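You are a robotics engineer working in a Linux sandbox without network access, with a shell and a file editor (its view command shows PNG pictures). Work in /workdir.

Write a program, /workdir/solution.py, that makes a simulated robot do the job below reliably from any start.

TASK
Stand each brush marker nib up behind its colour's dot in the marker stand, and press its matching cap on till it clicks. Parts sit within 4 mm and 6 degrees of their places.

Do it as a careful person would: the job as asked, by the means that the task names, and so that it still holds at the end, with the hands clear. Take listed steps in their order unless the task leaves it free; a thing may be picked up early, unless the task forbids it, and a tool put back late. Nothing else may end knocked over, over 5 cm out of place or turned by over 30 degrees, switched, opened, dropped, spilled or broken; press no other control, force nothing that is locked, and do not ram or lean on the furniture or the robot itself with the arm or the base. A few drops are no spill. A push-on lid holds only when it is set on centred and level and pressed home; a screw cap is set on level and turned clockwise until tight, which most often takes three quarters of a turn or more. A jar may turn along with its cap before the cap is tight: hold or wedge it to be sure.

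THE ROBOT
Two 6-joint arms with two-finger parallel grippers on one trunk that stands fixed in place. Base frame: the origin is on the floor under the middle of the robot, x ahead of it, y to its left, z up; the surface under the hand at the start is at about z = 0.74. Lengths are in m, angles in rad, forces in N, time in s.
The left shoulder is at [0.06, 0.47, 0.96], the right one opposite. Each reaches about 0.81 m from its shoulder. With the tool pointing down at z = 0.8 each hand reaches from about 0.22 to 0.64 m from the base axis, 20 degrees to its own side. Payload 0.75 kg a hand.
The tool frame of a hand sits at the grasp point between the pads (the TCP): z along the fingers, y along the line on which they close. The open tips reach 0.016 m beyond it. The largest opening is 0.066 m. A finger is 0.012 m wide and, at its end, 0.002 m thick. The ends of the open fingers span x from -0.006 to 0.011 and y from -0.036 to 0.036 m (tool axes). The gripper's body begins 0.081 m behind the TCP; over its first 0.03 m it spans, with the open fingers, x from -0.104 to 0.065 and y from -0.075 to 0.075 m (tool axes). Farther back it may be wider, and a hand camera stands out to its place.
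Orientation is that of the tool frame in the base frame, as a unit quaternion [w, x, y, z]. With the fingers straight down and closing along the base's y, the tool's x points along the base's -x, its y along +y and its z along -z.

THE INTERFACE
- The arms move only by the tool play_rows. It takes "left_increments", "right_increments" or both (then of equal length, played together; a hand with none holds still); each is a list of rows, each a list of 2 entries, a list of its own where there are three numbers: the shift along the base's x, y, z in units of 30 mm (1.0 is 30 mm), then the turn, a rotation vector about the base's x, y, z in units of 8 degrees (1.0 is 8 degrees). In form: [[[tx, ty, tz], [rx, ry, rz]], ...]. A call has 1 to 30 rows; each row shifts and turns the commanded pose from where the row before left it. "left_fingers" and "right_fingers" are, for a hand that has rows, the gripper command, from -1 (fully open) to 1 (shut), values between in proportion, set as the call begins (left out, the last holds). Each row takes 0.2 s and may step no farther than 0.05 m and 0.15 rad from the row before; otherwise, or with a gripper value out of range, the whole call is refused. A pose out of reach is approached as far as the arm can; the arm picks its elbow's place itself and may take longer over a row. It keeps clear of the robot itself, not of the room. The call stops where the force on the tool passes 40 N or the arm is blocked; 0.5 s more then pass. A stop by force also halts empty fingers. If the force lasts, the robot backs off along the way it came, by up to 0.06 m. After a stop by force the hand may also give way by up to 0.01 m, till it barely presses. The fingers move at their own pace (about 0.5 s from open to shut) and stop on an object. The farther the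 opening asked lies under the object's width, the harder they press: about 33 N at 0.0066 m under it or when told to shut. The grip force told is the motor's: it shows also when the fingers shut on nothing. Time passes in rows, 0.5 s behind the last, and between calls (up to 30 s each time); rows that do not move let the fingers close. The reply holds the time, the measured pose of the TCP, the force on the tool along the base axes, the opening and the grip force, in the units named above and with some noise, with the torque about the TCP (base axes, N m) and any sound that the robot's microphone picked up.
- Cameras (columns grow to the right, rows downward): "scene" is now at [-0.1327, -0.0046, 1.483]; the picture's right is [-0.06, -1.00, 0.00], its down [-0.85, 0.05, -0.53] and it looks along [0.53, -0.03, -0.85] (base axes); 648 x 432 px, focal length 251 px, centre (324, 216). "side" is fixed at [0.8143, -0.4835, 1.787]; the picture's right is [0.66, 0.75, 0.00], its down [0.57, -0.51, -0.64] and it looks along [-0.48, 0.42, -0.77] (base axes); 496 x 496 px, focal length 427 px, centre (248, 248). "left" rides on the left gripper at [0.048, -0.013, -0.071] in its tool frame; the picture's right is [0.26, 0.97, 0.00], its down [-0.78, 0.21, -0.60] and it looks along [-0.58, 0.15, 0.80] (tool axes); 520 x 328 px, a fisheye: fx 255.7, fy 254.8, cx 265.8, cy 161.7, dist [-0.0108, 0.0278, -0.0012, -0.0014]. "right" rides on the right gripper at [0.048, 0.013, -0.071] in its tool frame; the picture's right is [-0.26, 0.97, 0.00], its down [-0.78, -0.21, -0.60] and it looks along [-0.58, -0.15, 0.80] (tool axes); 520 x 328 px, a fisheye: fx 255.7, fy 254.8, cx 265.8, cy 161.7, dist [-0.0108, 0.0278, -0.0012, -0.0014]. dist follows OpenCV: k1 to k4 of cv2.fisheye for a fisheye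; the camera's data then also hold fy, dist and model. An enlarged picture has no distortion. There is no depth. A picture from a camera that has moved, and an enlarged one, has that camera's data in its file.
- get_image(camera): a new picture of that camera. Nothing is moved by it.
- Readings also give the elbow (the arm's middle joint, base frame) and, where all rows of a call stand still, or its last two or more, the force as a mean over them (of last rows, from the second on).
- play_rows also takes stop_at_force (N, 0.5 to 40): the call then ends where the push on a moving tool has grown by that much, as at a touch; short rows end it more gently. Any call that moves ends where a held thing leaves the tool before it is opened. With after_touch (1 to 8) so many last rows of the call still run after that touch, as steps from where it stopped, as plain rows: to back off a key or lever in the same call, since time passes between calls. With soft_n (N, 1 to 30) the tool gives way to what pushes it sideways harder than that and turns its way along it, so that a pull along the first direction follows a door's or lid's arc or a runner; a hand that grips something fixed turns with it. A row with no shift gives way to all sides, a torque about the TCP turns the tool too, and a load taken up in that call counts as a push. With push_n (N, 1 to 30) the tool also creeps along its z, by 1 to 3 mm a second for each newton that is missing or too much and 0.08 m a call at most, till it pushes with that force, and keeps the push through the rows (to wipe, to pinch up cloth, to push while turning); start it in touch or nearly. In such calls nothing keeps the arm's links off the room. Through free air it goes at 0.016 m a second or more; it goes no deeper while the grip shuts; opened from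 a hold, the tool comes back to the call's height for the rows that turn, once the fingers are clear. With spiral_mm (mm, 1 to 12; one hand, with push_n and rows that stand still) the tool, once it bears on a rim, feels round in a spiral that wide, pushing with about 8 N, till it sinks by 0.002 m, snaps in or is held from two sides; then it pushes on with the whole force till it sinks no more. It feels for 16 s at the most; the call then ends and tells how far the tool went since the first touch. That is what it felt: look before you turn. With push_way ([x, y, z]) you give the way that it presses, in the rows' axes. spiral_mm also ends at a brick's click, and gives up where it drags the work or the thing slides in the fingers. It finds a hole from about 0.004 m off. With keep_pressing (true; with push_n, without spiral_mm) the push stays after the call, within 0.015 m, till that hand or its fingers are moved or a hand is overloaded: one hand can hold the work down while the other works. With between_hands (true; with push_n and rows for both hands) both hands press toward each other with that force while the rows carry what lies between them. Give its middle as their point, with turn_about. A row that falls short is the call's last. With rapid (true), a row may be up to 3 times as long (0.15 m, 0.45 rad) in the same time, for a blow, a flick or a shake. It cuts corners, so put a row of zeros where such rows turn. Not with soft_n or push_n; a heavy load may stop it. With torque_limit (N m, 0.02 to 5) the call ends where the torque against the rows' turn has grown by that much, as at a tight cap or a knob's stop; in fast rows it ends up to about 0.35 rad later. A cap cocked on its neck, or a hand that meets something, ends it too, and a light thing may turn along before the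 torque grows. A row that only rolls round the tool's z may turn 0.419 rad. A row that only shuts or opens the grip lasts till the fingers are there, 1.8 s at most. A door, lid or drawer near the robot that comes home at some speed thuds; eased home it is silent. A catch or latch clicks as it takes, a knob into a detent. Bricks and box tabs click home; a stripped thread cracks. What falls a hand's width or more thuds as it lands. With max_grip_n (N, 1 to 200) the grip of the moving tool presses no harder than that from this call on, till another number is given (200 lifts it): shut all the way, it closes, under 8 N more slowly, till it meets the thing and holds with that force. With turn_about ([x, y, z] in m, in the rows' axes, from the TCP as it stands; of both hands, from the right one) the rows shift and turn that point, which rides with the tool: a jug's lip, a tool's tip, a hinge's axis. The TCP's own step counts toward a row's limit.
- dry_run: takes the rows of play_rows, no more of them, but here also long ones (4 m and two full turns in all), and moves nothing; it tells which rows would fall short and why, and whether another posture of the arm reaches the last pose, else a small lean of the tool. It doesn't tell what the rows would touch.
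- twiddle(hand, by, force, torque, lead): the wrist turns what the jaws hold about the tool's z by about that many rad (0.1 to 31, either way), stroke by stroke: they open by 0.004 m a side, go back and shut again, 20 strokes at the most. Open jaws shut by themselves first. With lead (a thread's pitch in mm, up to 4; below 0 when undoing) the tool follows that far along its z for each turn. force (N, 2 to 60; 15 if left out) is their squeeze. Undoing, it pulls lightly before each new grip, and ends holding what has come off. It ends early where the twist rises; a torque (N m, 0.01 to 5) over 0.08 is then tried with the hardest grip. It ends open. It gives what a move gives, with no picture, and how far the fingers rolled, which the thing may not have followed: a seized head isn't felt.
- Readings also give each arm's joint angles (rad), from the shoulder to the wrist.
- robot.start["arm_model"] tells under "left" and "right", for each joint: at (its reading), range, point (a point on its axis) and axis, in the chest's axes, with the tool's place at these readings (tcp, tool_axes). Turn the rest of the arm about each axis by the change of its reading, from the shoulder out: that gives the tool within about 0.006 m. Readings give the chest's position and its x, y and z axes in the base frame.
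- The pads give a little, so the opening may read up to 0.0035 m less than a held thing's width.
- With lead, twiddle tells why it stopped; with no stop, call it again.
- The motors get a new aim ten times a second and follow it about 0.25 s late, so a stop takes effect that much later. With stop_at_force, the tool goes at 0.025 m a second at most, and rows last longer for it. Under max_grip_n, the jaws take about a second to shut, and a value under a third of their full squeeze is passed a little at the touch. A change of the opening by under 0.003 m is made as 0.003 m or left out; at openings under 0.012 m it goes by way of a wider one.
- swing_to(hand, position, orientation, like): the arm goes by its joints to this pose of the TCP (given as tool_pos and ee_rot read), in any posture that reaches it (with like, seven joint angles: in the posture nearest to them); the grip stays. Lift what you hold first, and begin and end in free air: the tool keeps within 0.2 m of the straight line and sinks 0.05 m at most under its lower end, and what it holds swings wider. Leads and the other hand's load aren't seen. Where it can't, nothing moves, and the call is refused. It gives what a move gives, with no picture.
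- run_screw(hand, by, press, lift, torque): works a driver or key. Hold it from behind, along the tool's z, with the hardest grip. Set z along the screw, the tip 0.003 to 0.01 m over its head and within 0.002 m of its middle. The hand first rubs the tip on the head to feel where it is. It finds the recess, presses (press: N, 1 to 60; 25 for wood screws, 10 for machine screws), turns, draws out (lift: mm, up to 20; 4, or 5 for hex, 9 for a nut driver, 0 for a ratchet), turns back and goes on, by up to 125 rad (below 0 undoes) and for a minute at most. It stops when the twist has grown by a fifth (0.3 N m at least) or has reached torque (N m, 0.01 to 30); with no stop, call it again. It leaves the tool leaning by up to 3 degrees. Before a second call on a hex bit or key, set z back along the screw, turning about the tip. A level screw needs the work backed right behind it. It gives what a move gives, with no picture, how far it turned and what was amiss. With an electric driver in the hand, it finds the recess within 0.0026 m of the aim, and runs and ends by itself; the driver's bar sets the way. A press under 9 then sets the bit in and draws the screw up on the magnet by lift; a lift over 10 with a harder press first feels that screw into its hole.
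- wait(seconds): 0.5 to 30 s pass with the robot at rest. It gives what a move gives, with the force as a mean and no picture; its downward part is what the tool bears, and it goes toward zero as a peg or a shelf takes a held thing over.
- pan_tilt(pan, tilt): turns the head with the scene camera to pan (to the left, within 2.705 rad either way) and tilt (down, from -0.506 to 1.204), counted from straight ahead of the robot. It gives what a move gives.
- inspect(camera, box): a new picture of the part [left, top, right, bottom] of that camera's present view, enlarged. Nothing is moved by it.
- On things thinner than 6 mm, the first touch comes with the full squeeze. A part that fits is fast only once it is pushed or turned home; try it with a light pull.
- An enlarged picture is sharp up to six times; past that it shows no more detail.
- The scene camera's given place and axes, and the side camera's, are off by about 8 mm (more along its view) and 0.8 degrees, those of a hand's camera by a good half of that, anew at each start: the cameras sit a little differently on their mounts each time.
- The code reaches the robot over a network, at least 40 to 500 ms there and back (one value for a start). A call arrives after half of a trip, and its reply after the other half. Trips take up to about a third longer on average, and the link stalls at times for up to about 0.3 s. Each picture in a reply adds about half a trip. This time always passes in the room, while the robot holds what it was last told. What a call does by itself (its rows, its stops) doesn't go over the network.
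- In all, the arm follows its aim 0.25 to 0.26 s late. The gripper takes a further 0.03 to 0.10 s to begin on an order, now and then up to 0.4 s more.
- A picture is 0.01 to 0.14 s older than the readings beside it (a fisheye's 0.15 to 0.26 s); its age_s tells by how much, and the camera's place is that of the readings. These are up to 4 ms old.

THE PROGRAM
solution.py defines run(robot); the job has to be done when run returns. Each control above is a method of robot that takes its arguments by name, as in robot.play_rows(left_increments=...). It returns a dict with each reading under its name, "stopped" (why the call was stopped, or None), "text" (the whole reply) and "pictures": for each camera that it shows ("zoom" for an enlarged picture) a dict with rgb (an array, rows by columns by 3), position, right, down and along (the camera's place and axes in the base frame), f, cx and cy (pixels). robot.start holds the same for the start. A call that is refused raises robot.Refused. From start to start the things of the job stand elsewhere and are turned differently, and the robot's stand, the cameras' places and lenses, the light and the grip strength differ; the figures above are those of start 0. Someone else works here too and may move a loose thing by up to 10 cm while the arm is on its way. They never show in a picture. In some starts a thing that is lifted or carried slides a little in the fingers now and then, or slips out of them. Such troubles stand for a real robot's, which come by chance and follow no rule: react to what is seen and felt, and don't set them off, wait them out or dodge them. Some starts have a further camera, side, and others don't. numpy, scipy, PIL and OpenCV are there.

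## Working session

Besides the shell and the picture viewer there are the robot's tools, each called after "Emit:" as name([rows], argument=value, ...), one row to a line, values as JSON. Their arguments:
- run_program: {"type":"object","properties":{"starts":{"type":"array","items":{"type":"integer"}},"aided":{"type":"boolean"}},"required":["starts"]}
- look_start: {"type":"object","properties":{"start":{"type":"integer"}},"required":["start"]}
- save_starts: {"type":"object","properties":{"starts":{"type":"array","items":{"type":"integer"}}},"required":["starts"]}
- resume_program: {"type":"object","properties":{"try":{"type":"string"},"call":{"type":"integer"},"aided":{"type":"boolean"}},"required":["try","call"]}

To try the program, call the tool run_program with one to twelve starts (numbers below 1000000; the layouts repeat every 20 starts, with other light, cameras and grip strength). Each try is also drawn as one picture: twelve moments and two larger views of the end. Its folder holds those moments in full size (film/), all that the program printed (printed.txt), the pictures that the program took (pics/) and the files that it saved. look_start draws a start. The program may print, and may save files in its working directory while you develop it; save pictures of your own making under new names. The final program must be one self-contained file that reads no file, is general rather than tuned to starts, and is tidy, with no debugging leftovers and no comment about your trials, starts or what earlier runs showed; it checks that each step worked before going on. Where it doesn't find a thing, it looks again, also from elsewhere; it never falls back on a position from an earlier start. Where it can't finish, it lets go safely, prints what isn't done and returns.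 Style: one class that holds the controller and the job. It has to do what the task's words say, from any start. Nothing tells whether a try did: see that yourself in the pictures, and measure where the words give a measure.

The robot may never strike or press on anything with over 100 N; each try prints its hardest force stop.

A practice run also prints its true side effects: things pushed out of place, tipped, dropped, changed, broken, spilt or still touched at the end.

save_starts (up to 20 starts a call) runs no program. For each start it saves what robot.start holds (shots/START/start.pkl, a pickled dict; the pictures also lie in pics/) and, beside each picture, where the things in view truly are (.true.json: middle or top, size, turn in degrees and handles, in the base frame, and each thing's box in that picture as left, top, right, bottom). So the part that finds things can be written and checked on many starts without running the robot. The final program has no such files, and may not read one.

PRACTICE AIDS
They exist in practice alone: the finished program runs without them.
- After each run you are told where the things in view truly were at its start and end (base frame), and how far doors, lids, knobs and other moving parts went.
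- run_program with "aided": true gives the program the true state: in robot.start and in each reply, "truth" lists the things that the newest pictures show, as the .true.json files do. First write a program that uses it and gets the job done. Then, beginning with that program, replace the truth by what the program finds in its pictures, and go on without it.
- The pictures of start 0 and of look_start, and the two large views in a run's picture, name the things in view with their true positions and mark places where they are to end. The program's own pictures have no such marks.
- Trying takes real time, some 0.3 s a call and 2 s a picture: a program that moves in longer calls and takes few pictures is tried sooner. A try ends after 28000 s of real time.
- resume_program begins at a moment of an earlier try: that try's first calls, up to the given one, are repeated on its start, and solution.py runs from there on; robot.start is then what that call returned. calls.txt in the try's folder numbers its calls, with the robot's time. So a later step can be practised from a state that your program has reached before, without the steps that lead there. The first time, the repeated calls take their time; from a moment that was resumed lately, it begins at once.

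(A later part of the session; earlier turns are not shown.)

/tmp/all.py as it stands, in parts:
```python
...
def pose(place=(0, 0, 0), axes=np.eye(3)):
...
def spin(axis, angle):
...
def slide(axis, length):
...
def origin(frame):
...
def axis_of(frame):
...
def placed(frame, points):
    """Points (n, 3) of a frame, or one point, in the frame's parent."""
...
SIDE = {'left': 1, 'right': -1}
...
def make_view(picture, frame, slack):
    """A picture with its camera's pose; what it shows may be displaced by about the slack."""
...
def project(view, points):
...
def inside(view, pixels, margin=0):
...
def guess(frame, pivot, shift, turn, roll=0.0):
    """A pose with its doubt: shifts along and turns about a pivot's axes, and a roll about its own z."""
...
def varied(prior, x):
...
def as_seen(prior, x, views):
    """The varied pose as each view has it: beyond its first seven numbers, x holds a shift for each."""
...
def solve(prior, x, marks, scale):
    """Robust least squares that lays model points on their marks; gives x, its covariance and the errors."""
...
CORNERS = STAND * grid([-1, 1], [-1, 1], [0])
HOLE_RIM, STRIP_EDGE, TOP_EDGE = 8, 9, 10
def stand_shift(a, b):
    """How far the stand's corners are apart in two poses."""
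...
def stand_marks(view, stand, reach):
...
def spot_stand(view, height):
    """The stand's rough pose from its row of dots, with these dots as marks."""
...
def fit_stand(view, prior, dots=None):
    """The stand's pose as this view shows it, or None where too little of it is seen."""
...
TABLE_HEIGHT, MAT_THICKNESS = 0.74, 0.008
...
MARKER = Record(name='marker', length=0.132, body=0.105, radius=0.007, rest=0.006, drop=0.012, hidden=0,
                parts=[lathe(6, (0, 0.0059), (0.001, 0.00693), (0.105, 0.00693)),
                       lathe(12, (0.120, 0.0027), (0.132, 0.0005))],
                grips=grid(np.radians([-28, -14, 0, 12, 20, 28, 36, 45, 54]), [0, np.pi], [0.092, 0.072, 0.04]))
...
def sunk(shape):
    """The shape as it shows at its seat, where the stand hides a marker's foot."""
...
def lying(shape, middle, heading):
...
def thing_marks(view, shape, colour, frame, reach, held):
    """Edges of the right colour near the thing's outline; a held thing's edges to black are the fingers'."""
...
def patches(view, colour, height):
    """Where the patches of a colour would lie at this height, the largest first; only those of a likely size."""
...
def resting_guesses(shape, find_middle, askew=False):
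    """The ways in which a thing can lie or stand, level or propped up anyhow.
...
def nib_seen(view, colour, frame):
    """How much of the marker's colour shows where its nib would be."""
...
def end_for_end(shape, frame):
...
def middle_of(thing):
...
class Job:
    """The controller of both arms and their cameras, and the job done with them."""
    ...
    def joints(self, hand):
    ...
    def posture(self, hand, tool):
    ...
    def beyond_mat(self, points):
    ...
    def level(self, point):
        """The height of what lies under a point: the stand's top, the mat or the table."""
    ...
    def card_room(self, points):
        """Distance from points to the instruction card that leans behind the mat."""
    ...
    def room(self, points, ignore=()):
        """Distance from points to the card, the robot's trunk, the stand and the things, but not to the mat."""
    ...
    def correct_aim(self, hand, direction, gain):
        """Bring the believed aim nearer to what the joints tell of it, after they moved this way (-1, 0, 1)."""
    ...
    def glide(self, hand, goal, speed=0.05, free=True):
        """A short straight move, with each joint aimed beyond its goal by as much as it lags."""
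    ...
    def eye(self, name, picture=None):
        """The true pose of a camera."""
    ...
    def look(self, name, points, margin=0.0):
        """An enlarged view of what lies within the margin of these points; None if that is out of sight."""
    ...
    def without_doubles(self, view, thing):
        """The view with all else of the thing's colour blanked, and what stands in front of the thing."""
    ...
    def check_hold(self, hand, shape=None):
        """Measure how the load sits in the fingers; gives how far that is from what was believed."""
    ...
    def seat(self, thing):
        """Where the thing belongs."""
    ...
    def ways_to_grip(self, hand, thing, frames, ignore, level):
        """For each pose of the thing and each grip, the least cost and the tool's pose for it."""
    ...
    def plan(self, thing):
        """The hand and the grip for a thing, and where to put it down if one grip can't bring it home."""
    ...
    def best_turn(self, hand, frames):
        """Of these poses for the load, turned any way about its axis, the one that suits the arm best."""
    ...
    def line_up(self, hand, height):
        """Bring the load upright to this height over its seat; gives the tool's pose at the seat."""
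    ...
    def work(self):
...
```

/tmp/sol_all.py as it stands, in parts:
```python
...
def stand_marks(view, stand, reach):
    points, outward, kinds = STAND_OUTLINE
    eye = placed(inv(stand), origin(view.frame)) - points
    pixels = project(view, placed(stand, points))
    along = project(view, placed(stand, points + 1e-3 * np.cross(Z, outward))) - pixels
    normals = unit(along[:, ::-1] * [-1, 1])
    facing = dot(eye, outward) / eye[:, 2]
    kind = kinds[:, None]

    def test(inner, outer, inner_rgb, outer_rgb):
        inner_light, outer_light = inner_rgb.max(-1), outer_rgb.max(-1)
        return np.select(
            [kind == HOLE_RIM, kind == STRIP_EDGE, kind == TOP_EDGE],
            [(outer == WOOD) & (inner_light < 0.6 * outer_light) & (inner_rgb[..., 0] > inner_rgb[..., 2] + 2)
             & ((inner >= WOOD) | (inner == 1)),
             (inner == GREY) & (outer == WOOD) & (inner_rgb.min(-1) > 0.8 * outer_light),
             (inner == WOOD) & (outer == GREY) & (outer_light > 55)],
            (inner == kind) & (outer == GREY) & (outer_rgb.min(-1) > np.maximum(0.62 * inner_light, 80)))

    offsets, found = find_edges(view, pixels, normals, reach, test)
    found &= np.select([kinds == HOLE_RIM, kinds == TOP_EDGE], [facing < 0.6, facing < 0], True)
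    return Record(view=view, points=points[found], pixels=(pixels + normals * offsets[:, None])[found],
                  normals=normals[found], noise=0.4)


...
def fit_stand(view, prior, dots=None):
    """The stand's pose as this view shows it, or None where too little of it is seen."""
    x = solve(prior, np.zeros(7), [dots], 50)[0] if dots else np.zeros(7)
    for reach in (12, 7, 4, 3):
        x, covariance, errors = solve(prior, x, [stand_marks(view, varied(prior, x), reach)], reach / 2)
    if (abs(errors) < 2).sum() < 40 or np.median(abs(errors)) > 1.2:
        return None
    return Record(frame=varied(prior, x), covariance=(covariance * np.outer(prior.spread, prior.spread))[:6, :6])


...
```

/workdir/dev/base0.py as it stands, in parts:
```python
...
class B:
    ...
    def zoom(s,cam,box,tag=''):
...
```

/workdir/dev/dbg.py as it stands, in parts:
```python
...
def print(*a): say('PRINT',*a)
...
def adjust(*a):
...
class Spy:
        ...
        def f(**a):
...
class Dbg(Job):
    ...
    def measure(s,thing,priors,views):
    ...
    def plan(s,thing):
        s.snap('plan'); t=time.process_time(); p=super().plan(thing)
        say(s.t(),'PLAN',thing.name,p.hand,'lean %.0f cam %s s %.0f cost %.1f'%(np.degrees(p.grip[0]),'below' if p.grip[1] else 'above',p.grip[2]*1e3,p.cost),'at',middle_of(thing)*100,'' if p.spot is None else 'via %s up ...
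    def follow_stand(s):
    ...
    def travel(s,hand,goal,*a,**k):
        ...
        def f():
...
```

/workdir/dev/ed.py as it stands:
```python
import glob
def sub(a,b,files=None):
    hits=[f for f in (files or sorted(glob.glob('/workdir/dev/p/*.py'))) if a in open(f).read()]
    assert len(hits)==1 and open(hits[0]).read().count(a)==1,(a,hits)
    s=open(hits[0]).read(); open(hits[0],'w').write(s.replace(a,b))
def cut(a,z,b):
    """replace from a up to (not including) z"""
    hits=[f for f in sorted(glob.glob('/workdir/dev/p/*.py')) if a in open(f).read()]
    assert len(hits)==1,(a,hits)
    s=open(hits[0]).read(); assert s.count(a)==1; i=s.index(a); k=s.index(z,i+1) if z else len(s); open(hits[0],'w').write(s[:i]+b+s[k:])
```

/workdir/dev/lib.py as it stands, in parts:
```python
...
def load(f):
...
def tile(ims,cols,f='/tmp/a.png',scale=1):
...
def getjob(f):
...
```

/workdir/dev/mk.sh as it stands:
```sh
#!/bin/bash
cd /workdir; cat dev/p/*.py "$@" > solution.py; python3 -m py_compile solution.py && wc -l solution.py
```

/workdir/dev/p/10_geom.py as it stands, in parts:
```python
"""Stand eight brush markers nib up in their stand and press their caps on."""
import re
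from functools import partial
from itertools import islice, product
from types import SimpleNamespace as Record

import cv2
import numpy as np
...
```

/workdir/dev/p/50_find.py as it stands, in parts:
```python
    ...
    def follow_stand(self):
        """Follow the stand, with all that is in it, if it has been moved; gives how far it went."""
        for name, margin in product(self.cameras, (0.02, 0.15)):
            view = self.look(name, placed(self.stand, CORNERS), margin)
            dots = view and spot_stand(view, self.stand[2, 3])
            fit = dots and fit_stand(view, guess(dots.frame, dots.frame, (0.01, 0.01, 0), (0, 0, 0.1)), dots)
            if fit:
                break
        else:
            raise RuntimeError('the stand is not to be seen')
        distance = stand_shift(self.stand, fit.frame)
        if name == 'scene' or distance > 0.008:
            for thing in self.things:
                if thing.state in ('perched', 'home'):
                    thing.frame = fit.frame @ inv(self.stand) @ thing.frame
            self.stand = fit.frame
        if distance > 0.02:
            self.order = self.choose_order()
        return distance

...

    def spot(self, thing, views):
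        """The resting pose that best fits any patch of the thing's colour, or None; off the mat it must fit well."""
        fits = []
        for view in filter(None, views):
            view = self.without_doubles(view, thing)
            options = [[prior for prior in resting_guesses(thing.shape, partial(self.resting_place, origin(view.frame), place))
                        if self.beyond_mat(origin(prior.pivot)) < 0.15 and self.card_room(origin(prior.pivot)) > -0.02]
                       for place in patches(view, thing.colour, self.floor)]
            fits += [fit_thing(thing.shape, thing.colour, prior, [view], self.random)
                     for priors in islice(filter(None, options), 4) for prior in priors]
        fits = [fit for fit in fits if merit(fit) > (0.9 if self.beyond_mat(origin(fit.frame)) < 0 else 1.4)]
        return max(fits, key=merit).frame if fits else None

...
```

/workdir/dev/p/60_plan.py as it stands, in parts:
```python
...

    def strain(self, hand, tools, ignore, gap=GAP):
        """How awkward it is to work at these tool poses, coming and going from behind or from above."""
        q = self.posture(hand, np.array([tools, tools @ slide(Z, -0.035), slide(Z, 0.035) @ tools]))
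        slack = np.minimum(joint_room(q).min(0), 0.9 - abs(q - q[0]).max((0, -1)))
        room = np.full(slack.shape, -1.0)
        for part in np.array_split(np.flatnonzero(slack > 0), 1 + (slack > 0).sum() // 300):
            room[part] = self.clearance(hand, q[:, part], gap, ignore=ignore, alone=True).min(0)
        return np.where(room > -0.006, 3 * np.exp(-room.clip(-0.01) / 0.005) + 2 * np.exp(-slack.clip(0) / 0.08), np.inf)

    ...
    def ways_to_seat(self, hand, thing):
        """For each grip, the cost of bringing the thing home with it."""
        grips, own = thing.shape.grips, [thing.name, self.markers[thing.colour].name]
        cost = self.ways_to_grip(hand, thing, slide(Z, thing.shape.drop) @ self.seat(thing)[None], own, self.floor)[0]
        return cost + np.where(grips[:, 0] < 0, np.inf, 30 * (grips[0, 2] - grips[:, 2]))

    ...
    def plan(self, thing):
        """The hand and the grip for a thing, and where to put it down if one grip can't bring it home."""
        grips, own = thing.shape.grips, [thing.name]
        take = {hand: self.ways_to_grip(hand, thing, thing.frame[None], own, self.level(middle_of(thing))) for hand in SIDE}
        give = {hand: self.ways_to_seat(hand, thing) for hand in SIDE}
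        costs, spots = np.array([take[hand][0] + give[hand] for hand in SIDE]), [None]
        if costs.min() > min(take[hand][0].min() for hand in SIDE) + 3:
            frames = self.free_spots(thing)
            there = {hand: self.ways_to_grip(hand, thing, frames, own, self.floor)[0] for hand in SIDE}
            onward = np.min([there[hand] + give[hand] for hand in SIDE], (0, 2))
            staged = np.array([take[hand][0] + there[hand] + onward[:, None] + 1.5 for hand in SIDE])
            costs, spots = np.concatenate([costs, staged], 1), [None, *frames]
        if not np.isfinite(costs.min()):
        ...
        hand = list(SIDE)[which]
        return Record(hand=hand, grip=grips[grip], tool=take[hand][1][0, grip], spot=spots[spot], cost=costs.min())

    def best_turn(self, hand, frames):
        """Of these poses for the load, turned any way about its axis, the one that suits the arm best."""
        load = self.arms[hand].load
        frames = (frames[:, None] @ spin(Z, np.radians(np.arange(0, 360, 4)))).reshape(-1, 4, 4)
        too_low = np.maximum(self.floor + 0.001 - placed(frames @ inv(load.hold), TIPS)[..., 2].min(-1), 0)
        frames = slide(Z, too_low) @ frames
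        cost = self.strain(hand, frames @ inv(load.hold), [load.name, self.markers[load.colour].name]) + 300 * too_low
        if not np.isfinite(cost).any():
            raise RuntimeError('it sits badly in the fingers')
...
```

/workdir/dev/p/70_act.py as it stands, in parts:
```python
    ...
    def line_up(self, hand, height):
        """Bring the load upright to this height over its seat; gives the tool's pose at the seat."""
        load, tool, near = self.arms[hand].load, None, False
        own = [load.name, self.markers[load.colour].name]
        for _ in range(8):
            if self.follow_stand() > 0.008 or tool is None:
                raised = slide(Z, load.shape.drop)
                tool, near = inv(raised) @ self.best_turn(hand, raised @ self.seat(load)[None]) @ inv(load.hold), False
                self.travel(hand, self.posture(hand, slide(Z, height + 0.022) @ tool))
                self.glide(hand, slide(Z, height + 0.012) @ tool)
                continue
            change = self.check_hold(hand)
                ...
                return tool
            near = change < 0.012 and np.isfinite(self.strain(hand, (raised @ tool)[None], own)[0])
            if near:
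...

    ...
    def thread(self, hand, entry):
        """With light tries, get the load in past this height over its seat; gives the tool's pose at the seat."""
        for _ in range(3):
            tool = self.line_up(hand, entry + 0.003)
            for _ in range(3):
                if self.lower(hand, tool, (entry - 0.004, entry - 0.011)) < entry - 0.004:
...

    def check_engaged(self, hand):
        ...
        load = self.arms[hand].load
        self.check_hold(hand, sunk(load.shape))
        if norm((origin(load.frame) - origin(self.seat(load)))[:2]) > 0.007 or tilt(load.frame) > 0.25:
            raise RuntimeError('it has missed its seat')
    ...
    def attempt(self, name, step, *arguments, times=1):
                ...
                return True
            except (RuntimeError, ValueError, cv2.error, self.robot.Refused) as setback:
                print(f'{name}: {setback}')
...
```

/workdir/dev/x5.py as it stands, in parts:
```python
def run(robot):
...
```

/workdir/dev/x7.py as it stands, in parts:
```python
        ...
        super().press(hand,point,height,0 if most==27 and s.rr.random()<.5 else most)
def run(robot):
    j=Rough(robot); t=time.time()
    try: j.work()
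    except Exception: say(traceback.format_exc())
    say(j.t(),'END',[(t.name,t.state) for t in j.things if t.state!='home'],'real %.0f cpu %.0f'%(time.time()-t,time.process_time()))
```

```bash
cd /workdir; cat dev/p/25_mat.py dev/p/27_cal.py; cat dev/p/*.py > /tmp/all.py; awk 'length>120{print FILENAME": "FNR": "length}' dev/p/*.py; python3 -m pyflakes /tmp/all.py 2>&1 | head
```

```text
TABLE_HEIGHT, MAT_THICKNESS = 0.74, 0.008


def find_mat(view, stand):
    """Frame and half size of the mat: the patch that has the tint seen round the stand."""
    cell, size = 0.004, (200, 360)
    corner = origin(stand) - [0.4, 0.72, STAND[2]]
    points = corner + np.stack([*np.indices(size), np.zeros(size)], -1) * cell
    rgb = np.log(cv2.GaussianBlur(sample(view.rgb, project(view, points)), (0, 0), 1) + 1)
    tint = rgb[..., 1] - rgb[..., 0]
    distance = box_distance(placed(inv(stand), points), 0, STAND)
    ring = (distance > 0.02) & (distance < 0.08)
    alike = (abs(tint - np.median(tint[ring])) < 0.07) & (abs(rgb - np.median(rgb[ring], 0)).max(-1) < 0.6)
    patches = cv2.connectedComponents(cv2.morphologyEx(np.uint8(alike), cv2.MORPH_OPEN, np.ones((4, 4))))[1]
    beside = np.isin(patches, patches[distance < 0.03]) & (patches > 0)
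    middle, sides, angle = cv2.minAreaRect(np.float32(np.argwhere(beside)))
    quarters = round(angle / 90)
    frame = pose(corner + np.r_[middle, 0] * cell) @ spin(Z, np.radians(angle - 90 * quarters))
    return frame, np.roll(sides, quarters) * cell / 2


def adjust(shots, mounts, stand):
    """The stand's pose and each arm's errors (base, joints, camera) that best explain the shots."""
    per_arm = np.r_[0.004, 0.004, 0.002, 0.005, 0.005, 0.001, 0.03, 0.012, 0.012, 0.08, 0.03, 0.06,
                    0.004, 0.004, 0.006, 0.008, 0.008, 0.008]
    spread = np.r_[0.03, 0.03, 0.01, 0.1, per_arm, per_arm]

    def weight(hand, shot):
        axes = (forward(hand, shot.q) @ mounts[hand])[:3, :3]
        jitter = 0.0006 * np.kron(np.eye(2), axes.T) @ jacobian(hand, shot.q, mounts[hand])
        return inv(np.linalg.cholesky(jitter @ jitter.T + 2 * shot.covariance + 1e-8 * np.eye(6)))

    data = {hand: [np.array(column) for column in zip(*[(s.q, inv(s.seen), weight(hand, s)) for s in shots[hand]])]
            for hand in SIDE}

    def unpack(x):
        x = x * spread
        return stand @ pose(x[:3]) @ spin(Z, x[3]), {
            hand: (pose(shoulder(hand)) @ twisted(base) @ pose(-shoulder(hand)), offsets, twisted(camera))
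            for hand, (base, offsets, camera) in zip(SIDE, x[4:].reshape(2, 3, 6))}

    def misfits(x):
        frame, errors = unpack(x)
        out = [x]
        for hand, (q, eyes, weights) in data.items():
            base, offsets, fix = errors[hand]
            miss = twist_of(inv(base @ forward(hand, q + offsets) @ mounts[hand] @ fix) @ frame @ eyes)
            out.append((weights @ miss[..., None]).ravel())
        return np.concatenate(out)

    result = least_squares(misfits, least_squares(misfits, 0 * spread).x, loss='cauchy', f_scale=3)
    return *unpack(result.x), np.percentile(abs(result.fun[len(spread):]), 80)


dev/p/30_things.py: 126: 126
dev/p/40_ctrl.py: 198: 128
dev/p/50_find.py: 61: 127
dev/p/50_find.py: 113: 123
dev/p/50_find.py: 120: 128
dev/p/60_plan.py: 19: 121
dev/p/60_plan.py: 73: 124
dev/p/70_act.py: 119: 123
dev/p/70_act.py: 164: 130
python3.13: No module named pyflakes
```

```bash
cd /workdir; grep -B3 -A4 "stand moved 3[0-9]" runs/023_start46/log.txt | cut -c1-170; grep "stand moved" runs/023_start46/log.txt | tr '\n' ';'; echo; grep -B2 -A6 "stand moved 7.5" runs/023_start51/log.txt | cut -c1-170; ls runs/023_start46/pics | wc -l; ls runs/023_start46/pics | sed -n 1,12p; grep -c inspect runs/023_start46/calls.txt; awk '$1<=435 && /inspect/{n++} END{print n}' runs/023_start46/calls.txt; sed -n 15,40p dev/lib.py | cut -c1-220 | head -14
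```

```text
729/426  settle [ 0.5 -0.3 -0.4] 3s
734/428  settle [-1.   0.4 -0.6] 5s
738/430   lift [414.1 145.8 800.1] F [0.5, -0.5, -3.4] gap 0.0129 32.9 true [395.6 123.8 790.2] 90 in hand [28.6  1.  10.1]
749/435  stand moved 36.0
756/438  stand moved 36.0
763/444  m93 check_hold purple marker d [-0.4 -0.8  0.3] turn 0.3 tilt 0.4 like [51 35 79] sh [67 51 73] err [-0.1 -1.2  0.8] 0
763/444  m94 check_hold purple marker d [-0.4 -1.   0.4] turn 0.3 tilt 0.5 like [51 36 79] sh [68 50 71] err [-0.1 -1.3  0.9] 0
769/446  settle [-0.1 -0.2 -0.4] 6s
769/449  stand moved 3.0
749/435  stand moved 36.0;756/438  stand moved 36.0;769/449  stand moved 3.0;949/567  stand moved 5.4;979/585  stand moved 2.9;985/593  stand moved 2.3;1007/612  stand moved 4.7;1031/630  stand moved 1.8;1081/665  stand moved 5.6;1137/688  stand moved 5.7;1168/711  stand moved 2.6;1178/716  stand moved 2.5;1184/724  stand moved 2.0;1190/732  stand moved 2.4;1223/756  stand moved 5.1;1246/773  stand moved 3.1;1254/778  stand moved 2.5;1262/787  stand moved 2.4;1293/809  stand moved 4.9;1329/826  stand moved 3.2;1338/832  stand moved 2.7;1344/842  stand moved 2.4;1376/864  stand moved 4.0;
979/679  settle [1.1 0.4 0.7] 5s
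983/681   lift [435.1  35.5 797.8] F [1.6, 0.8, -2.7] gap 0.013 32.7 true [445.4  61.4 785.7] 90 in hand [-19.    1.   23.8]
983/684  stand moved 7.5
992/690  m154 check_hold green marker d [-0.6 -0.1 -1.9] turn 0.2 tilt 0.4 like [67 85 12] sh [81 54 22] err [-1.6  0.2  0.1] 0
992/690  m155 check_hold green marker d [-0.7  0.2 -2.1] turn 0.2 tilt 0.4 like [67 85 13] sh [81 54 23] err [-1.7  0.5 -0.1] 0
994/691  settle [-0.3  0.4 -1.2] 2s
994/695  m156 check_hold green marker d [-0.5  0.3  0.4] turn 0.1 tilt 0.2 like [69 87  9] sh [76 48 19] err [-1.2  0.5 -0.7] 0
994/695  m157 check_hold green marker d [-0.6  0.6  0.4] turn 0.0 tilt 0.1 like [69 88  8] sh [76 48 19] err [-1.4  0.8 -0.8] 0
996/696   lower [-0.2 -0.6 27.1] F [-1.3, 0.1, 1.0] gap 0.013 32.9 true [ 576.4 -193.6  853.7] 0 in hand [-19.8   1.7  25.7]
924
000_left.json
000_left.png
000_right.json
000_right.png
000_scene.json
000_scene.png
000_side.json
000_side.png
004_zoom.json
004_zoom.png
005_zoom.json
005_zoom.png
458
206
def jq(h,d):
    q=np.delete(np.array(d[h+'_joint angles']),2)
    return q*np.array([-1,1,1,-1,1,-1]) if h=='left' else q
def truths(n):
    T={}
    for f in glob.glob(f'/workdir/shots/{n}/pics/*.true.json'):
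        for k in [v for v in json.load(open(f)).values() if isinstance(v,list)][0]: T[k['name']]=k
    return T
def unpack(v,bal=1):
    if v is None: return None
    rgb=np.float32(v.rgb)*np.float32(bal); return Record(**{**vars(v),'rgb':rgb,'labels':classify(rgb)})
PAL=np.array([[255,255,0],[255,128,0],[255,0,0],[255,150,200],[150,0,255],[0,0,255],[0,220,220],[0,200,0],[110,80,50],[128,128,128],[0,0,0]])
def outline(v,shape,frame,im=None,col=(255,255,255)):
    im=np.uint8(v.rgb.clip(0,255)).copy() if im is None else im
```

```bash
cd /workdir; sed -n 431,439p runs/023_start46/calls.txt | tr '\n' ';'; python3 - <<'E'
exec(open('dev/lib.py').read())
def pic(run,call):
    calls=[l.split() for l in open(f'runs/{run}/calls.txt') if l[0].isdigit()]
    k=sum(1 for c in calls if int(c[0])<=call and c[3]=='inspect'); return sorted(glob.glob(f'runs/{run}/pics/*zoom.png'),key=lambda f:int(f.split('/')[-1].split('_')[0]))[k-1]
fs=[pic('023_start46',c) for c in (431,434,435,438,567)]+[pic('023_start51',684)]
print(fs)
ims=[np.array(Image.open(f).convert('RGB')) for f in fs]
tile([cv2.resize(i,None,fx=420/max(i.shape[:2]),fy=420/max(i.shape[:2]),interpolation=cv2.INTER_AREA) for i in ims],3)
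E
```

```text
431 738.4 s inspect;432 745.6 s play_rows;433 747.3 s play_rows;434 748.8 s play_rows;435 749.2 s inspect;436 754.5 s play_rows;437 755.9 s play_rows;438 756.3 s inspect;439 761.9 s play_rows;['runs/023_start46/pics/476_zoom.png', 'runs/023_start46/pics/476_zoom.png', 'runs/023_start46/pics/480_zoom.png', 'runs/023_start46/pics/484_zoom.png', 'runs/023_start46/pics/617_zoom.png', 'runs/023_start51/pics/735_zoom.png']
```

View /tmp/a.png

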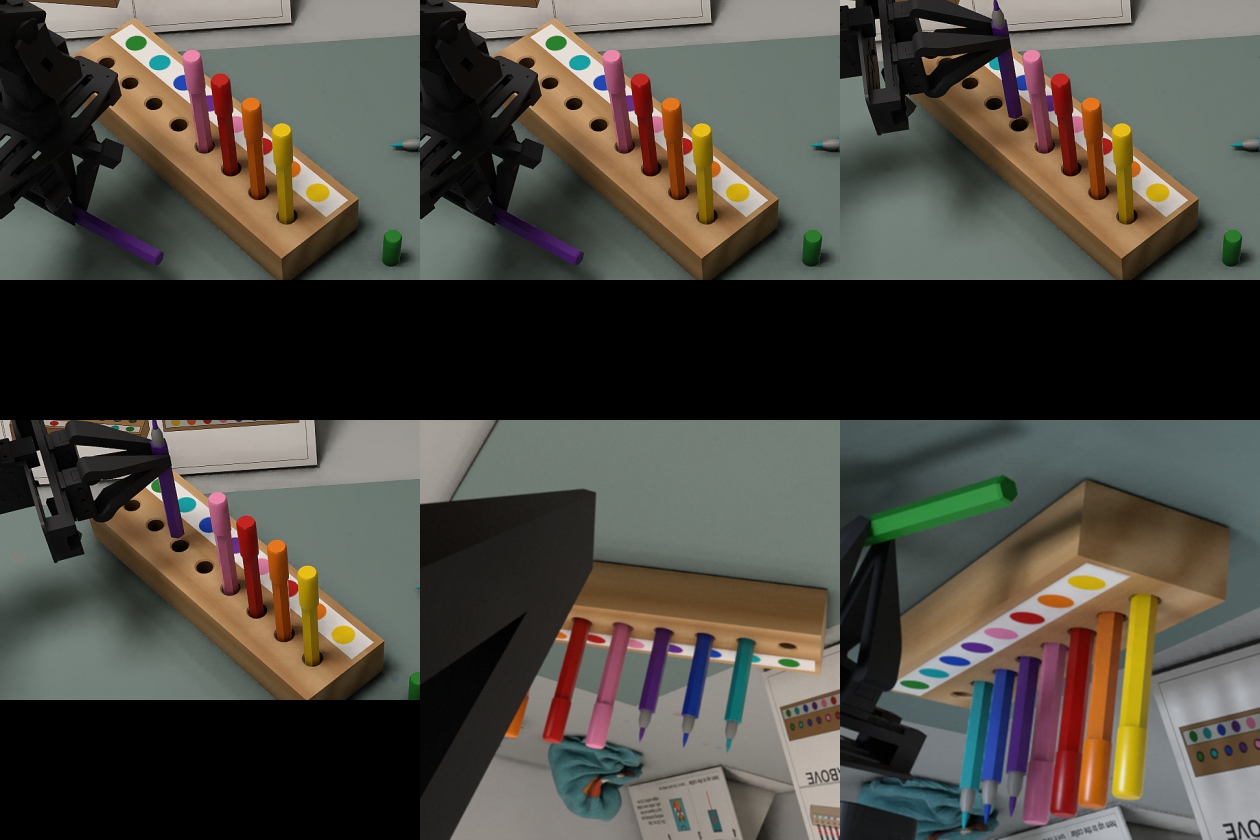

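```bash
cd /workdir; python3 - <<'E'
exec(open('dev/ed.py').read())
sub("""                  normals=normals[found], noise=0.4)""","""                  normals=normals[found], noise=0.4, kinds=kinds[found])""")
cut("""        x, covariance, errors = solve(prior, x, [stand_marks(""",None,"""        marks = stand_marks(view, varied(prior, x), reach)
        x, covariance, errors = solve(prior, x, [marks], reach / 2)
    good = abs(errors) < 2
    if good.sum() < 40 or np.median(abs(errors)) > 1.2:
        return None
    return Record(frame=varied(prior, x), support=good.sum(), on_dots=good[marks.kinds < HOLE_RIM].sum(),
                  covariance=(covariance * np.outer(prior.spread, prior.spread))[:6, :6])


""")
E
cat > /tmp/t.py <<'E'
exec(open('/workdir/dev/lib.py').read())
cv2.setNumThreads(1)
from multiprocessing import Pool
def one(run):
    j=getjob(sorted(glob.glob(run+'/s/*plan.pkl'))[0]); S=j.stand; eye=j.eye('scene'); out=[]; rng=np.random.default_rng(0)
    fs=sorted(glob.glob(run+'/pics/*zoom.png'),key=lambda f:int(f.split('/')[-1].split('_')[0]))
    for f in fs[40:]:
        d=json.load(open(f[:-4]+'.json'))
        if d['position'][2]<1.4: continue
        v=make_view(load(f),eye,0)
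        px=project(v,placed(S,CORNERS))
        if not inside(v,px).all() or (np.ptp(px,axis=0)/v.labels.shape[::-1]).max()<.7: continue
        g=lambda F:guess(F,F,(.01,.01,0),(0,0,.1))
        a=fit_stand(v,g(S)); dots=spot_stand(v,S[2,3]); b=dots and fit_stand(v,g(dots.frame),dots)
        w=[fit_stand(v,g(S@slide(X,k))) for k in (-.036,.036,rng.uniform(.01,.1),-rng.uniform(.01,.1))]+[fit_stand(v,g(S@pose(rng.normal(size=3)*[.02,.02,0])@spin(Z,rng.normal()*.1)))]
        w=[x for x in w if x and stand_shift(x.frame,S)>.004]
        r=lambda x:[x.support,x.on_dots,stand_shift(x.frame,S)*1e3] if x else [0,0,0]
        out.append(r(a)+r(b)+[max([x.on_dots for x in w],default=0)])
    o=np.array(out)
    return run[-7:],len(o),'stay sup',np.percentile(o[:,0],[0,10,50]).astype(int),'dots',np.percentile(o[:,1],[0,10,50]).astype(int),'shift %.1f'%o[:,2].max(),'spotfail',int((o[:,3]==0).sum()),'wrong',o[o[:,5]>3][:,:6].round().tolist(),'falsedots',np.sort(o[:,6])[-3:]
for r in Pool(6).map(one,sorted(glob.glob('/workdir/runs/023*'))): print(*r)
E
OMP_NUM_THREADS=1 python3 /tmp/t.py
```

```text
start40 66 stay sup [  0 116 198] dots [ 0 51 96] shift 0.2 spotfail 2 wrong [] falsedots [16. 16. 16.]
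start41 64 stay sup [ 45 104 161] dots [ 8 35 72] shift 0.3 spotfail 4 wrong [] falsedots [1. 1. 1.]
start42 64 stay sup [ 55  78 145] dots [27 34 65] shift 0.1 spotfail 0 wrong [] falsedots [ 2. 14. 16.]
start43 64 stay sup [ 81 125 202] dots [45 56 96] shift 0.1 spotfail 0 wrong [] falsedots [16. 16. 16.]
start44 82 stay sup [ 46 118 201] dots [17 54 96] shift 0.2 spotfail 7 wrong [] falsedots [14. 16. 16.]
start45 76 stay sup [ 42 138 189] dots [17 59 96] shift 0.1 spotfail 0 wrong [] falsedots [ 0.  0. 16.]
start46 80 stay sup [  0  70 106] dots [ 0 31 37] shift 0.2 spotfail 23 wrong [[94.0, 33.0, 0.0, 46.0, 0.0, 36.0]] falsedots [1. 2. 4.]
start47 66 stay sup [ 63 162 205] dots [32 72 96] shift 0.1 spotfail 0 wrong [] falsedots [10. 16. 16.]
start48 68 stay sup [  0 132 167] dots [ 0 66 96] shift 0.2 spotfail 2 wrong [] falsedots [ 1.  9. 16.]
start49 65 stay sup [ 88 134 155] dots [35 67 73] shift 0.1 spotfail 0 wrong [] falsedots [1. 2. 2.]
start50 85 stay sup [  0 108 174] dots [ 0 48 93] shift 0.2 spotfail 10 wrong [] falsedots [16. 16. 16.]
start51 75 stay sup [  0 150 193] dots [ 0 63 96] shift 0.1 spotfail 1 wrong [] falsedots [16. 16. 16.]
```

```bash
cd /workdir; python3 - <<'E'
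exec(open('dev/ed.py').read())
open('dev/p/20_vision.py','a').write('''def track_stand(view, stand):
    """The stand's pose, looked for where it was and then anywhere; None unless its dots bear that out."""
    dots = spot_stand(view, stand[2, 3])
    for frame, marks in [(stand, None)] + ([(dots.frame, dots)] if dots else []):
        fit = fit_stand(view, guess(frame, frame, (0.01, 0.01, 0), (0, 0, 0.1)), marks)
        if fit and fit.on_dots > 21:
            return fit.frame
    return None


''')
sub("support=good.sum(), ","")
cut("        for name, margin in product(self.cameras, (0.02, 0.15)):","        if distance > 0.02:","""        for name, margin in product(self.cameras, (0.02, 0.15)):
            view = self.look(name, placed(self.stand, CORNERS), margin)
            stand = view and track_stand(view, self.stand)
            if stand is not None:
                break
        else:
            raise RuntimeError('the stand is not to be seen')
        distance = stand_shift(self.stand, stand)
        if name in SIDE and distance < 0.015:     # within what a hand's camera errs by from afar
            return 0
        for thing in self.things:
            if thing.state in ('perched', 'home'):
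                thing.frame = stand @ inv(self.stand) @ thing.frame
        self.stand = stand
""")
E
tail -22 dev/p/20_vision.py | head -12; for n in $(cat dev/p/*.py | grep -oE "^ *def [a-z_]+|^[A-Z_]+ =" | sed -E 's/ *def //; s/ =//' | sort -u); do c=$(cat dev/p/*.py | grep -cw $n); [ $c -lt 2 ] && echo unused $n; done; awk 'length>118{print FILENAME": "FNR": "$0}' dev/p/*.py
```

```text
    """The stand's pose as this view shows it, or None where too little of it is seen."""
    x = solve(prior, np.zeros(7), [dots], 50)[0] if dots else np.zeros(7)
    for reach in (12, 7, 4, 3):
        marks = stand_marks(view, varied(prior, x), reach)
        x, covariance, errors = solve(prior, x, [marks], reach / 2)
    good = abs(errors) < 2
    if good.sum() < 40 or np.median(abs(errors)) > 1.2:
        return None
    return Record(frame=varied(prior, x), on_dots=good[marks.kinds < HOLE_RIM].sum(),
                  covariance=(covariance * np.outer(prior.spread, prior.spread))[:6, :6])


unused __init__
dev/p/30_things.py: 126:         marks = [thing_marks(view, shape, colour, frame, reach, held) for view, frame in zip(views, as_seen(prior, x, views))]
dev/p/30_things.py: 148:     frames = [*lying(shape, find_middle(shape.rest), headings), pose(find_middle(shape.body / 2) - shape.body / 2 * Z)]
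dev/p/40_ctrl.py: 107:         between = start + np.outer(np.r_[[0] * 4, [1] * 4, self.random.uniform(-0.2, 1.2, 90).clip(0, 1)], goal - start)
dev/p/40_ctrl.py: 198:             self.correct_aim(hand, np.trunc((self.joints(hand) - start) / 0.0015).clip(-1, 1), max(1 / (arm.glides + 0.5), 0.3))
dev/p/50_find.py: 61:             options = [[prior for prior in resting_guesses(thing.shape, partial(self.resting_place, origin(view.frame), place))
dev/p/50_find.py: 62:                         if self.beyond_mat(origin(prior.pivot)) < 0.15 and self.card_room(origin(prior.pivot)) > -0.02]
dev/p/50_find.py: 108:             hidden = self.room(ends + np.multiply.outer(np.arange(1, 12) * 0.008, sights), [thing.name]).min(0) < 0.007
dev/p/50_find.py: 113:             yield from filter(None, [self.look(hand, [middle, middle + 0.06 * used[0]], 0.015 + 0.6 * thing.shape.length)])
dev/p/50_find.py: 120:             return 10 * (nib_seen(view, thing.colour, fit.frame) - nib_seen(view, thing.colour, end_for_end(MARKER, fit.frame)))
dev/p/50_find.py: 202:         firm, slid = [self.measure(seen, [guess(load.frame, pivot, (0.0015, 0.003, slip), (turn, 0.02, 0), 0.4)], views)
dev/p/60_plan.py: 19:         return np.where(room > -0.006, 3 * np.exp(-room.clip(-0.01) / 0.005) + 2 * np.exp(-slack.clip(0) / 0.08), np.inf)
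dev/p/60_plan.py: 73:         take = {hand: self.ways_to_grip(hand, thing, thing.frame[None], own, self.level(middle_of(thing))) for hand in SIDE}
dev/p/70_act.py: 89:                 tool, near = inv(raised) @ self.best_turn(hand, raised @ self.seat(load)[None]) @ inv(load.hold), False
dev/p/70_act.py: 119:                 self.settle(hand, slide(Z, entry + 0.003) @ tool, origin(self.arms[hand].load.hold), (0.001, 0.001, 0.002))
dev/p/70_act.py: 164:         costs = np.array([self.strain(hand, tools, [cap.name, self.markers[cap.colour].name], 0) + np.cos(lean) for hand in SIDE])
```

```bash
cd /workdir; python3 - <<'E'
exec(open('dev/ed.py').read())
sub("""        marks = [thing_marks(view, shape, colour, frame, reach, held) for view, frame in zip(views, as_seen(prior, x, views))]
""","""        marks = [thing_marks(view, shape, colour, frame, reach, held)
                 for view, frame in zip(views, as_seen(prior, x, views))]
""")
sub("""    frames = [*lying(shape, find_middle(shape.rest), headings), pose(find_middle(shape.body / 2) - shape.body / 2 * Z)]
    return [guess(frame, pose(placed(frame, shape.body / 2 * Z)),
                  (0.007, 0.007, 0.007 * askew), (0.3 * askew, 0.3 * askew, 0.4)) for frame in frames]
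""","""    half = shape.body / 2
    frames = [*lying(shape, find_middle(shape.rest), headings), pose(find_middle(half) - half * Z)]
    shift, turn = (0.007, 0.007, 0.007 * askew), (0.3 * askew, 0.3 * askew, 0.4)
    return [guess(frame, pose(placed(frame, half * Z)), shift, turn) for frame in frames]
""")
sub("""        between = start + np.outer(np.r_[[0] * 4, [1] * 4, self.random.uniform(-0.2, 1.2, 90).clip(0, 1)], goal - start)
""","""        along = np.r_[[0] * 4, [1] * 4, self.random.uniform(-0.2, 1.2, 90).clip(0, 1)]
        between = start + np.outer(along, goal - start)
""")
sub("""            self.correct_aim(hand, np.trunc((self.joints(hand) - start) / 0.0015).clip(-1, 1), max(1 / (arm.glides + 0.5), 0.3))
""","""            direction = np.trunc((self.joints(hand) - start) / 0.0015).clip(-1, 1)
            self.correct_aim(hand, direction, max(1 / (arm.glides + 0.5), 0.3))
""")
cut("    def spot(self, thing, views):","            fits += [",'''    def guesses_along(self, shape, eye, point):
        """The ways in which a thing seen in line with this point can rest on or beside the mat."""
        return [prior for prior in resting_guesses(shape, partial(self.resting_place, eye, point))
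                if self.beyond_mat(origin(prior.pivot)) < 0.15 and self.card_room(origin(prior.pivot)) > -0.02]

    def spot(self, thing, views):
        """The resting pose that best fits any patch of the thing's colour, or None; off the mat it must fit well."""
        fits = []
        for view in filter(None, views):
            view = self.without_doubles(view, thing)
            options = [self.guesses_along(thing.shape, origin(view.frame), place)
                       for place in patches(view, thing.colour, self.floor)]
''')
sub("""            hidden = self.room(ends + np.multiply.outer(np.arange(1, 12) * 0.008, sights), [thing.name]).min(0) < 0.007
""","""            lines_of_sight = ends + np.multiply.outer(np.arange(1, 12) * 0.008, sights)
            hidden = self.room(lines_of_sight, [thing.name]).min(0) < 0.007
""")
sub("""            yield from filter(None, [self.look(hand, [middle, middle + 0.06 * used[0]], 0.015 + 0.6 * thing.shape.length)])
""","""            view = self.look(hand, [middle, middle + 0.06 * used[0]], 0.015 + 0.6 * thing.shape.length)
            if view:
                yield view
""")
sub("""            view = self.without_doubles(view, thing)
            return 10 * (nib_seen(view, thing.colour, fit.frame) - nib_seen(view, thing.colour, end_for_end(MARKER, fit.frame)))
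""","""            nib = partial(nib_seen, self.without_doubles(view, thing), thing.colour)
            return 10 * (nib(fit.frame) - nib(end_for_end(MARKER, fit.frame)))
""")
sub("""        firm, slid = [self.measure(seen, [guess(load.frame, pivot, (0.0015, 0.003, slip), (turn, 0.02, 0), 0.4)], views)
                      for slip, turn in ((0.002, 0.03), (0.008, 0.2))]
""","""        firm = self.measure(seen, [guess(load.frame, pivot, (0.0015, 0.003, 0.002), (0.03, 0.02, 0), 0.4)], views)
        slid = self.measure(seen, [guess(load.frame, pivot, (0.0015, 0.003, 0.008), (0.2, 0.02, 0), 0.4)], views)
""")
sub("""        return np.where(room > -0.006, 3 * np.exp(-room.clip(-0.01) / 0.005) + 2 * np.exp(-slack.clip(0) / 0.08), np.inf)
""","""        cost = 3 * np.exp(-room.clip(-0.01) / 0.005) + 2 * np.exp(-slack.clip(0) / 0.08)
        return np.where(room > -0.006, cost, np.inf)
""")
sub("""        grips, own = thing.shape.grips, [thing.name]
        take = {hand: self.ways_to_grip(hand, thing, thing.frame[None], own, self.level(middle_of(thing))) for hand in SIDE}
""","""        own, level = [thing.name], self.level(middle_of(thing))
        take = {hand: self.ways_to_grip(hand, thing, thing.frame[None], own, level) for hand in SIDE}
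""")
sub("""        return Record(hand=hand, grip=grips[grip], tool=take[hand][1][0, grip], spot=spots[spot], cost=costs.min())
""","""        return Record(hand=hand, tool=take[hand][1][0, grip], spot=spots[spot])
""")
sub("""        load, tool, near = self.arms[hand].load, None, False
        own = [load.name, self.markers[load.colour].name]
""","""        load, tool, near = self.arms[hand].load, None, False
        raised = slide(Z, load.shape.drop)
""")
sub("""                raised = slide(Z, load.shape.drop)
                tool, near = inv(raised) @ self.best_turn(hand, raised @ self.seat(load)[None]) @ inv(load.hold), False
                self.travel(hand, self.posture(hand, slide(Z, height + 0.022) @ tool))
                self.glide(hand, slide(Z, height + 0.012) @ tool)
""","""                tool = inv(raised) @ self.best_turn(hand, raised @ self.seat(load)[None]) @ inv(load.hold)
                self.travel(hand, self.posture(hand, slide(Z, height + 0.022) @ tool))
                self.glide(hand, slide(Z, height + 0.012) @ tool)
                near = False
""")
sub("(raised @ tool)[None], own)[0])","(raised @ tool)[None], self.with_marker(load))[0])")
sub("""        grips, own = thing.shape.grips, [thing.name, self.markers[thing.colour].name]
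        cost = self.ways_to_grip(hand, thing, slide(Z, thing.shape.drop) @ self.seat(thing)[None], own, self.floor)[0]
""","""        grips, release = thing.shape.grips, slide(Z, thing.shape.drop) @ self.seat(thing)
        cost = self.ways_to_grip(hand, thing, release[None], self.with_marker(thing), self.floor)[0]
""")
sub("""        cost = self.strain(hand, frames @ inv(load.hold), [load.name, self.markers[load.colour].name]) + 300 * too_low
""","""        cost = self.strain(hand, frames @ inv(load.hold), self.with_marker(load)) + 300 * too_low
""")
sub('''    def strain(self, hand''','''    def with_marker(self, thing):
        """The names of what the fingers may come close to as they seat this thing."""
        return thing.name, self.markers[thing.colour].name

    def strain(self, hand''')
sub("""        costs = np.array([self.strain(hand, tools, [cap.name, self.markers[cap.colour].name], 0) + np.cos(lean) for hand in SIDE])
""","""        costs = np.array([self.strain(hand, tools, self.with_marker(cap), 0) for hand in SIDE]) + np.cos(lean)
""")
sub("""        for _ in range(3):
            tool = self.line_up(hand, entry + 0.003)
""","""        load = self.arms[hand].load
        for _ in range(3):
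            tool = self.line_up(hand, entry + 0.003)
""")
sub("origin(self.arms[hand].load.hold), (0.001, 0.001, 0.002))","origin(load.hold), (0.001, 0.001, 0.002))")
sub("""        self.check_hold(hand, sunk(load.shape))
""","""        self.follow_stand()
        self.check_hold(hand, sunk(load.shape))
""")
sub("(RuntimeError, ValueError, cv2.error,","(RuntimeError, ValueError, IndexError, cv2.error,")
sub('''"""Stand eight brush markers nib up in their stand and press their caps on."""
''','''"""Stand eight brush markers nib up in their stand and press their caps on.

The arms and cameras are first calibrated on the stand. Each marker and cap is then found by its colour and
outline, gripped so that it can be turned upright, measured in the fingers and eased into its seat. A thing
counts as done once two cameras show it there and, if it is a cap, its click has been heard.
"""
''')
sub("TABLE_HEIGHT, MAT_THICKNESS = 0.74, 0.008","# ---------------------------------------------------------------- the mat\n\nTABLE_HEIGHT, MAT_THICKNESS = 0.74, 0.008")
sub("def adjust(shots, mounts, stand):","# ---------------------------------------------------------------- calibration\n\ndef adjust(shots, mounts, stand):")
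s=open('dev/dbg.py').read()
s=s.replace("""'lean %.0f cam %s s %.0f cost %.1f'%(np.degrees(p.grip[0]),'below' if p.grip[1] else 'above',p.grip[2]*1e3,p.cost),""","""'lean %.0f'%np.degrees(np.arcsin(-axis_of(p.tool)@axis_of(thing.frame))),""")
open('dev/dbg.py','w').write(s)
open('dev/final.py','w').write('''

def run(robot):
    Job(robot).work()
''')
E
awk 'length>119{print FILENAME": "FNR": "$0}' dev/p/*.py; dev/mk.sh dev/dbg.py dev/x7.py
```

```text
1708 solution.py
```

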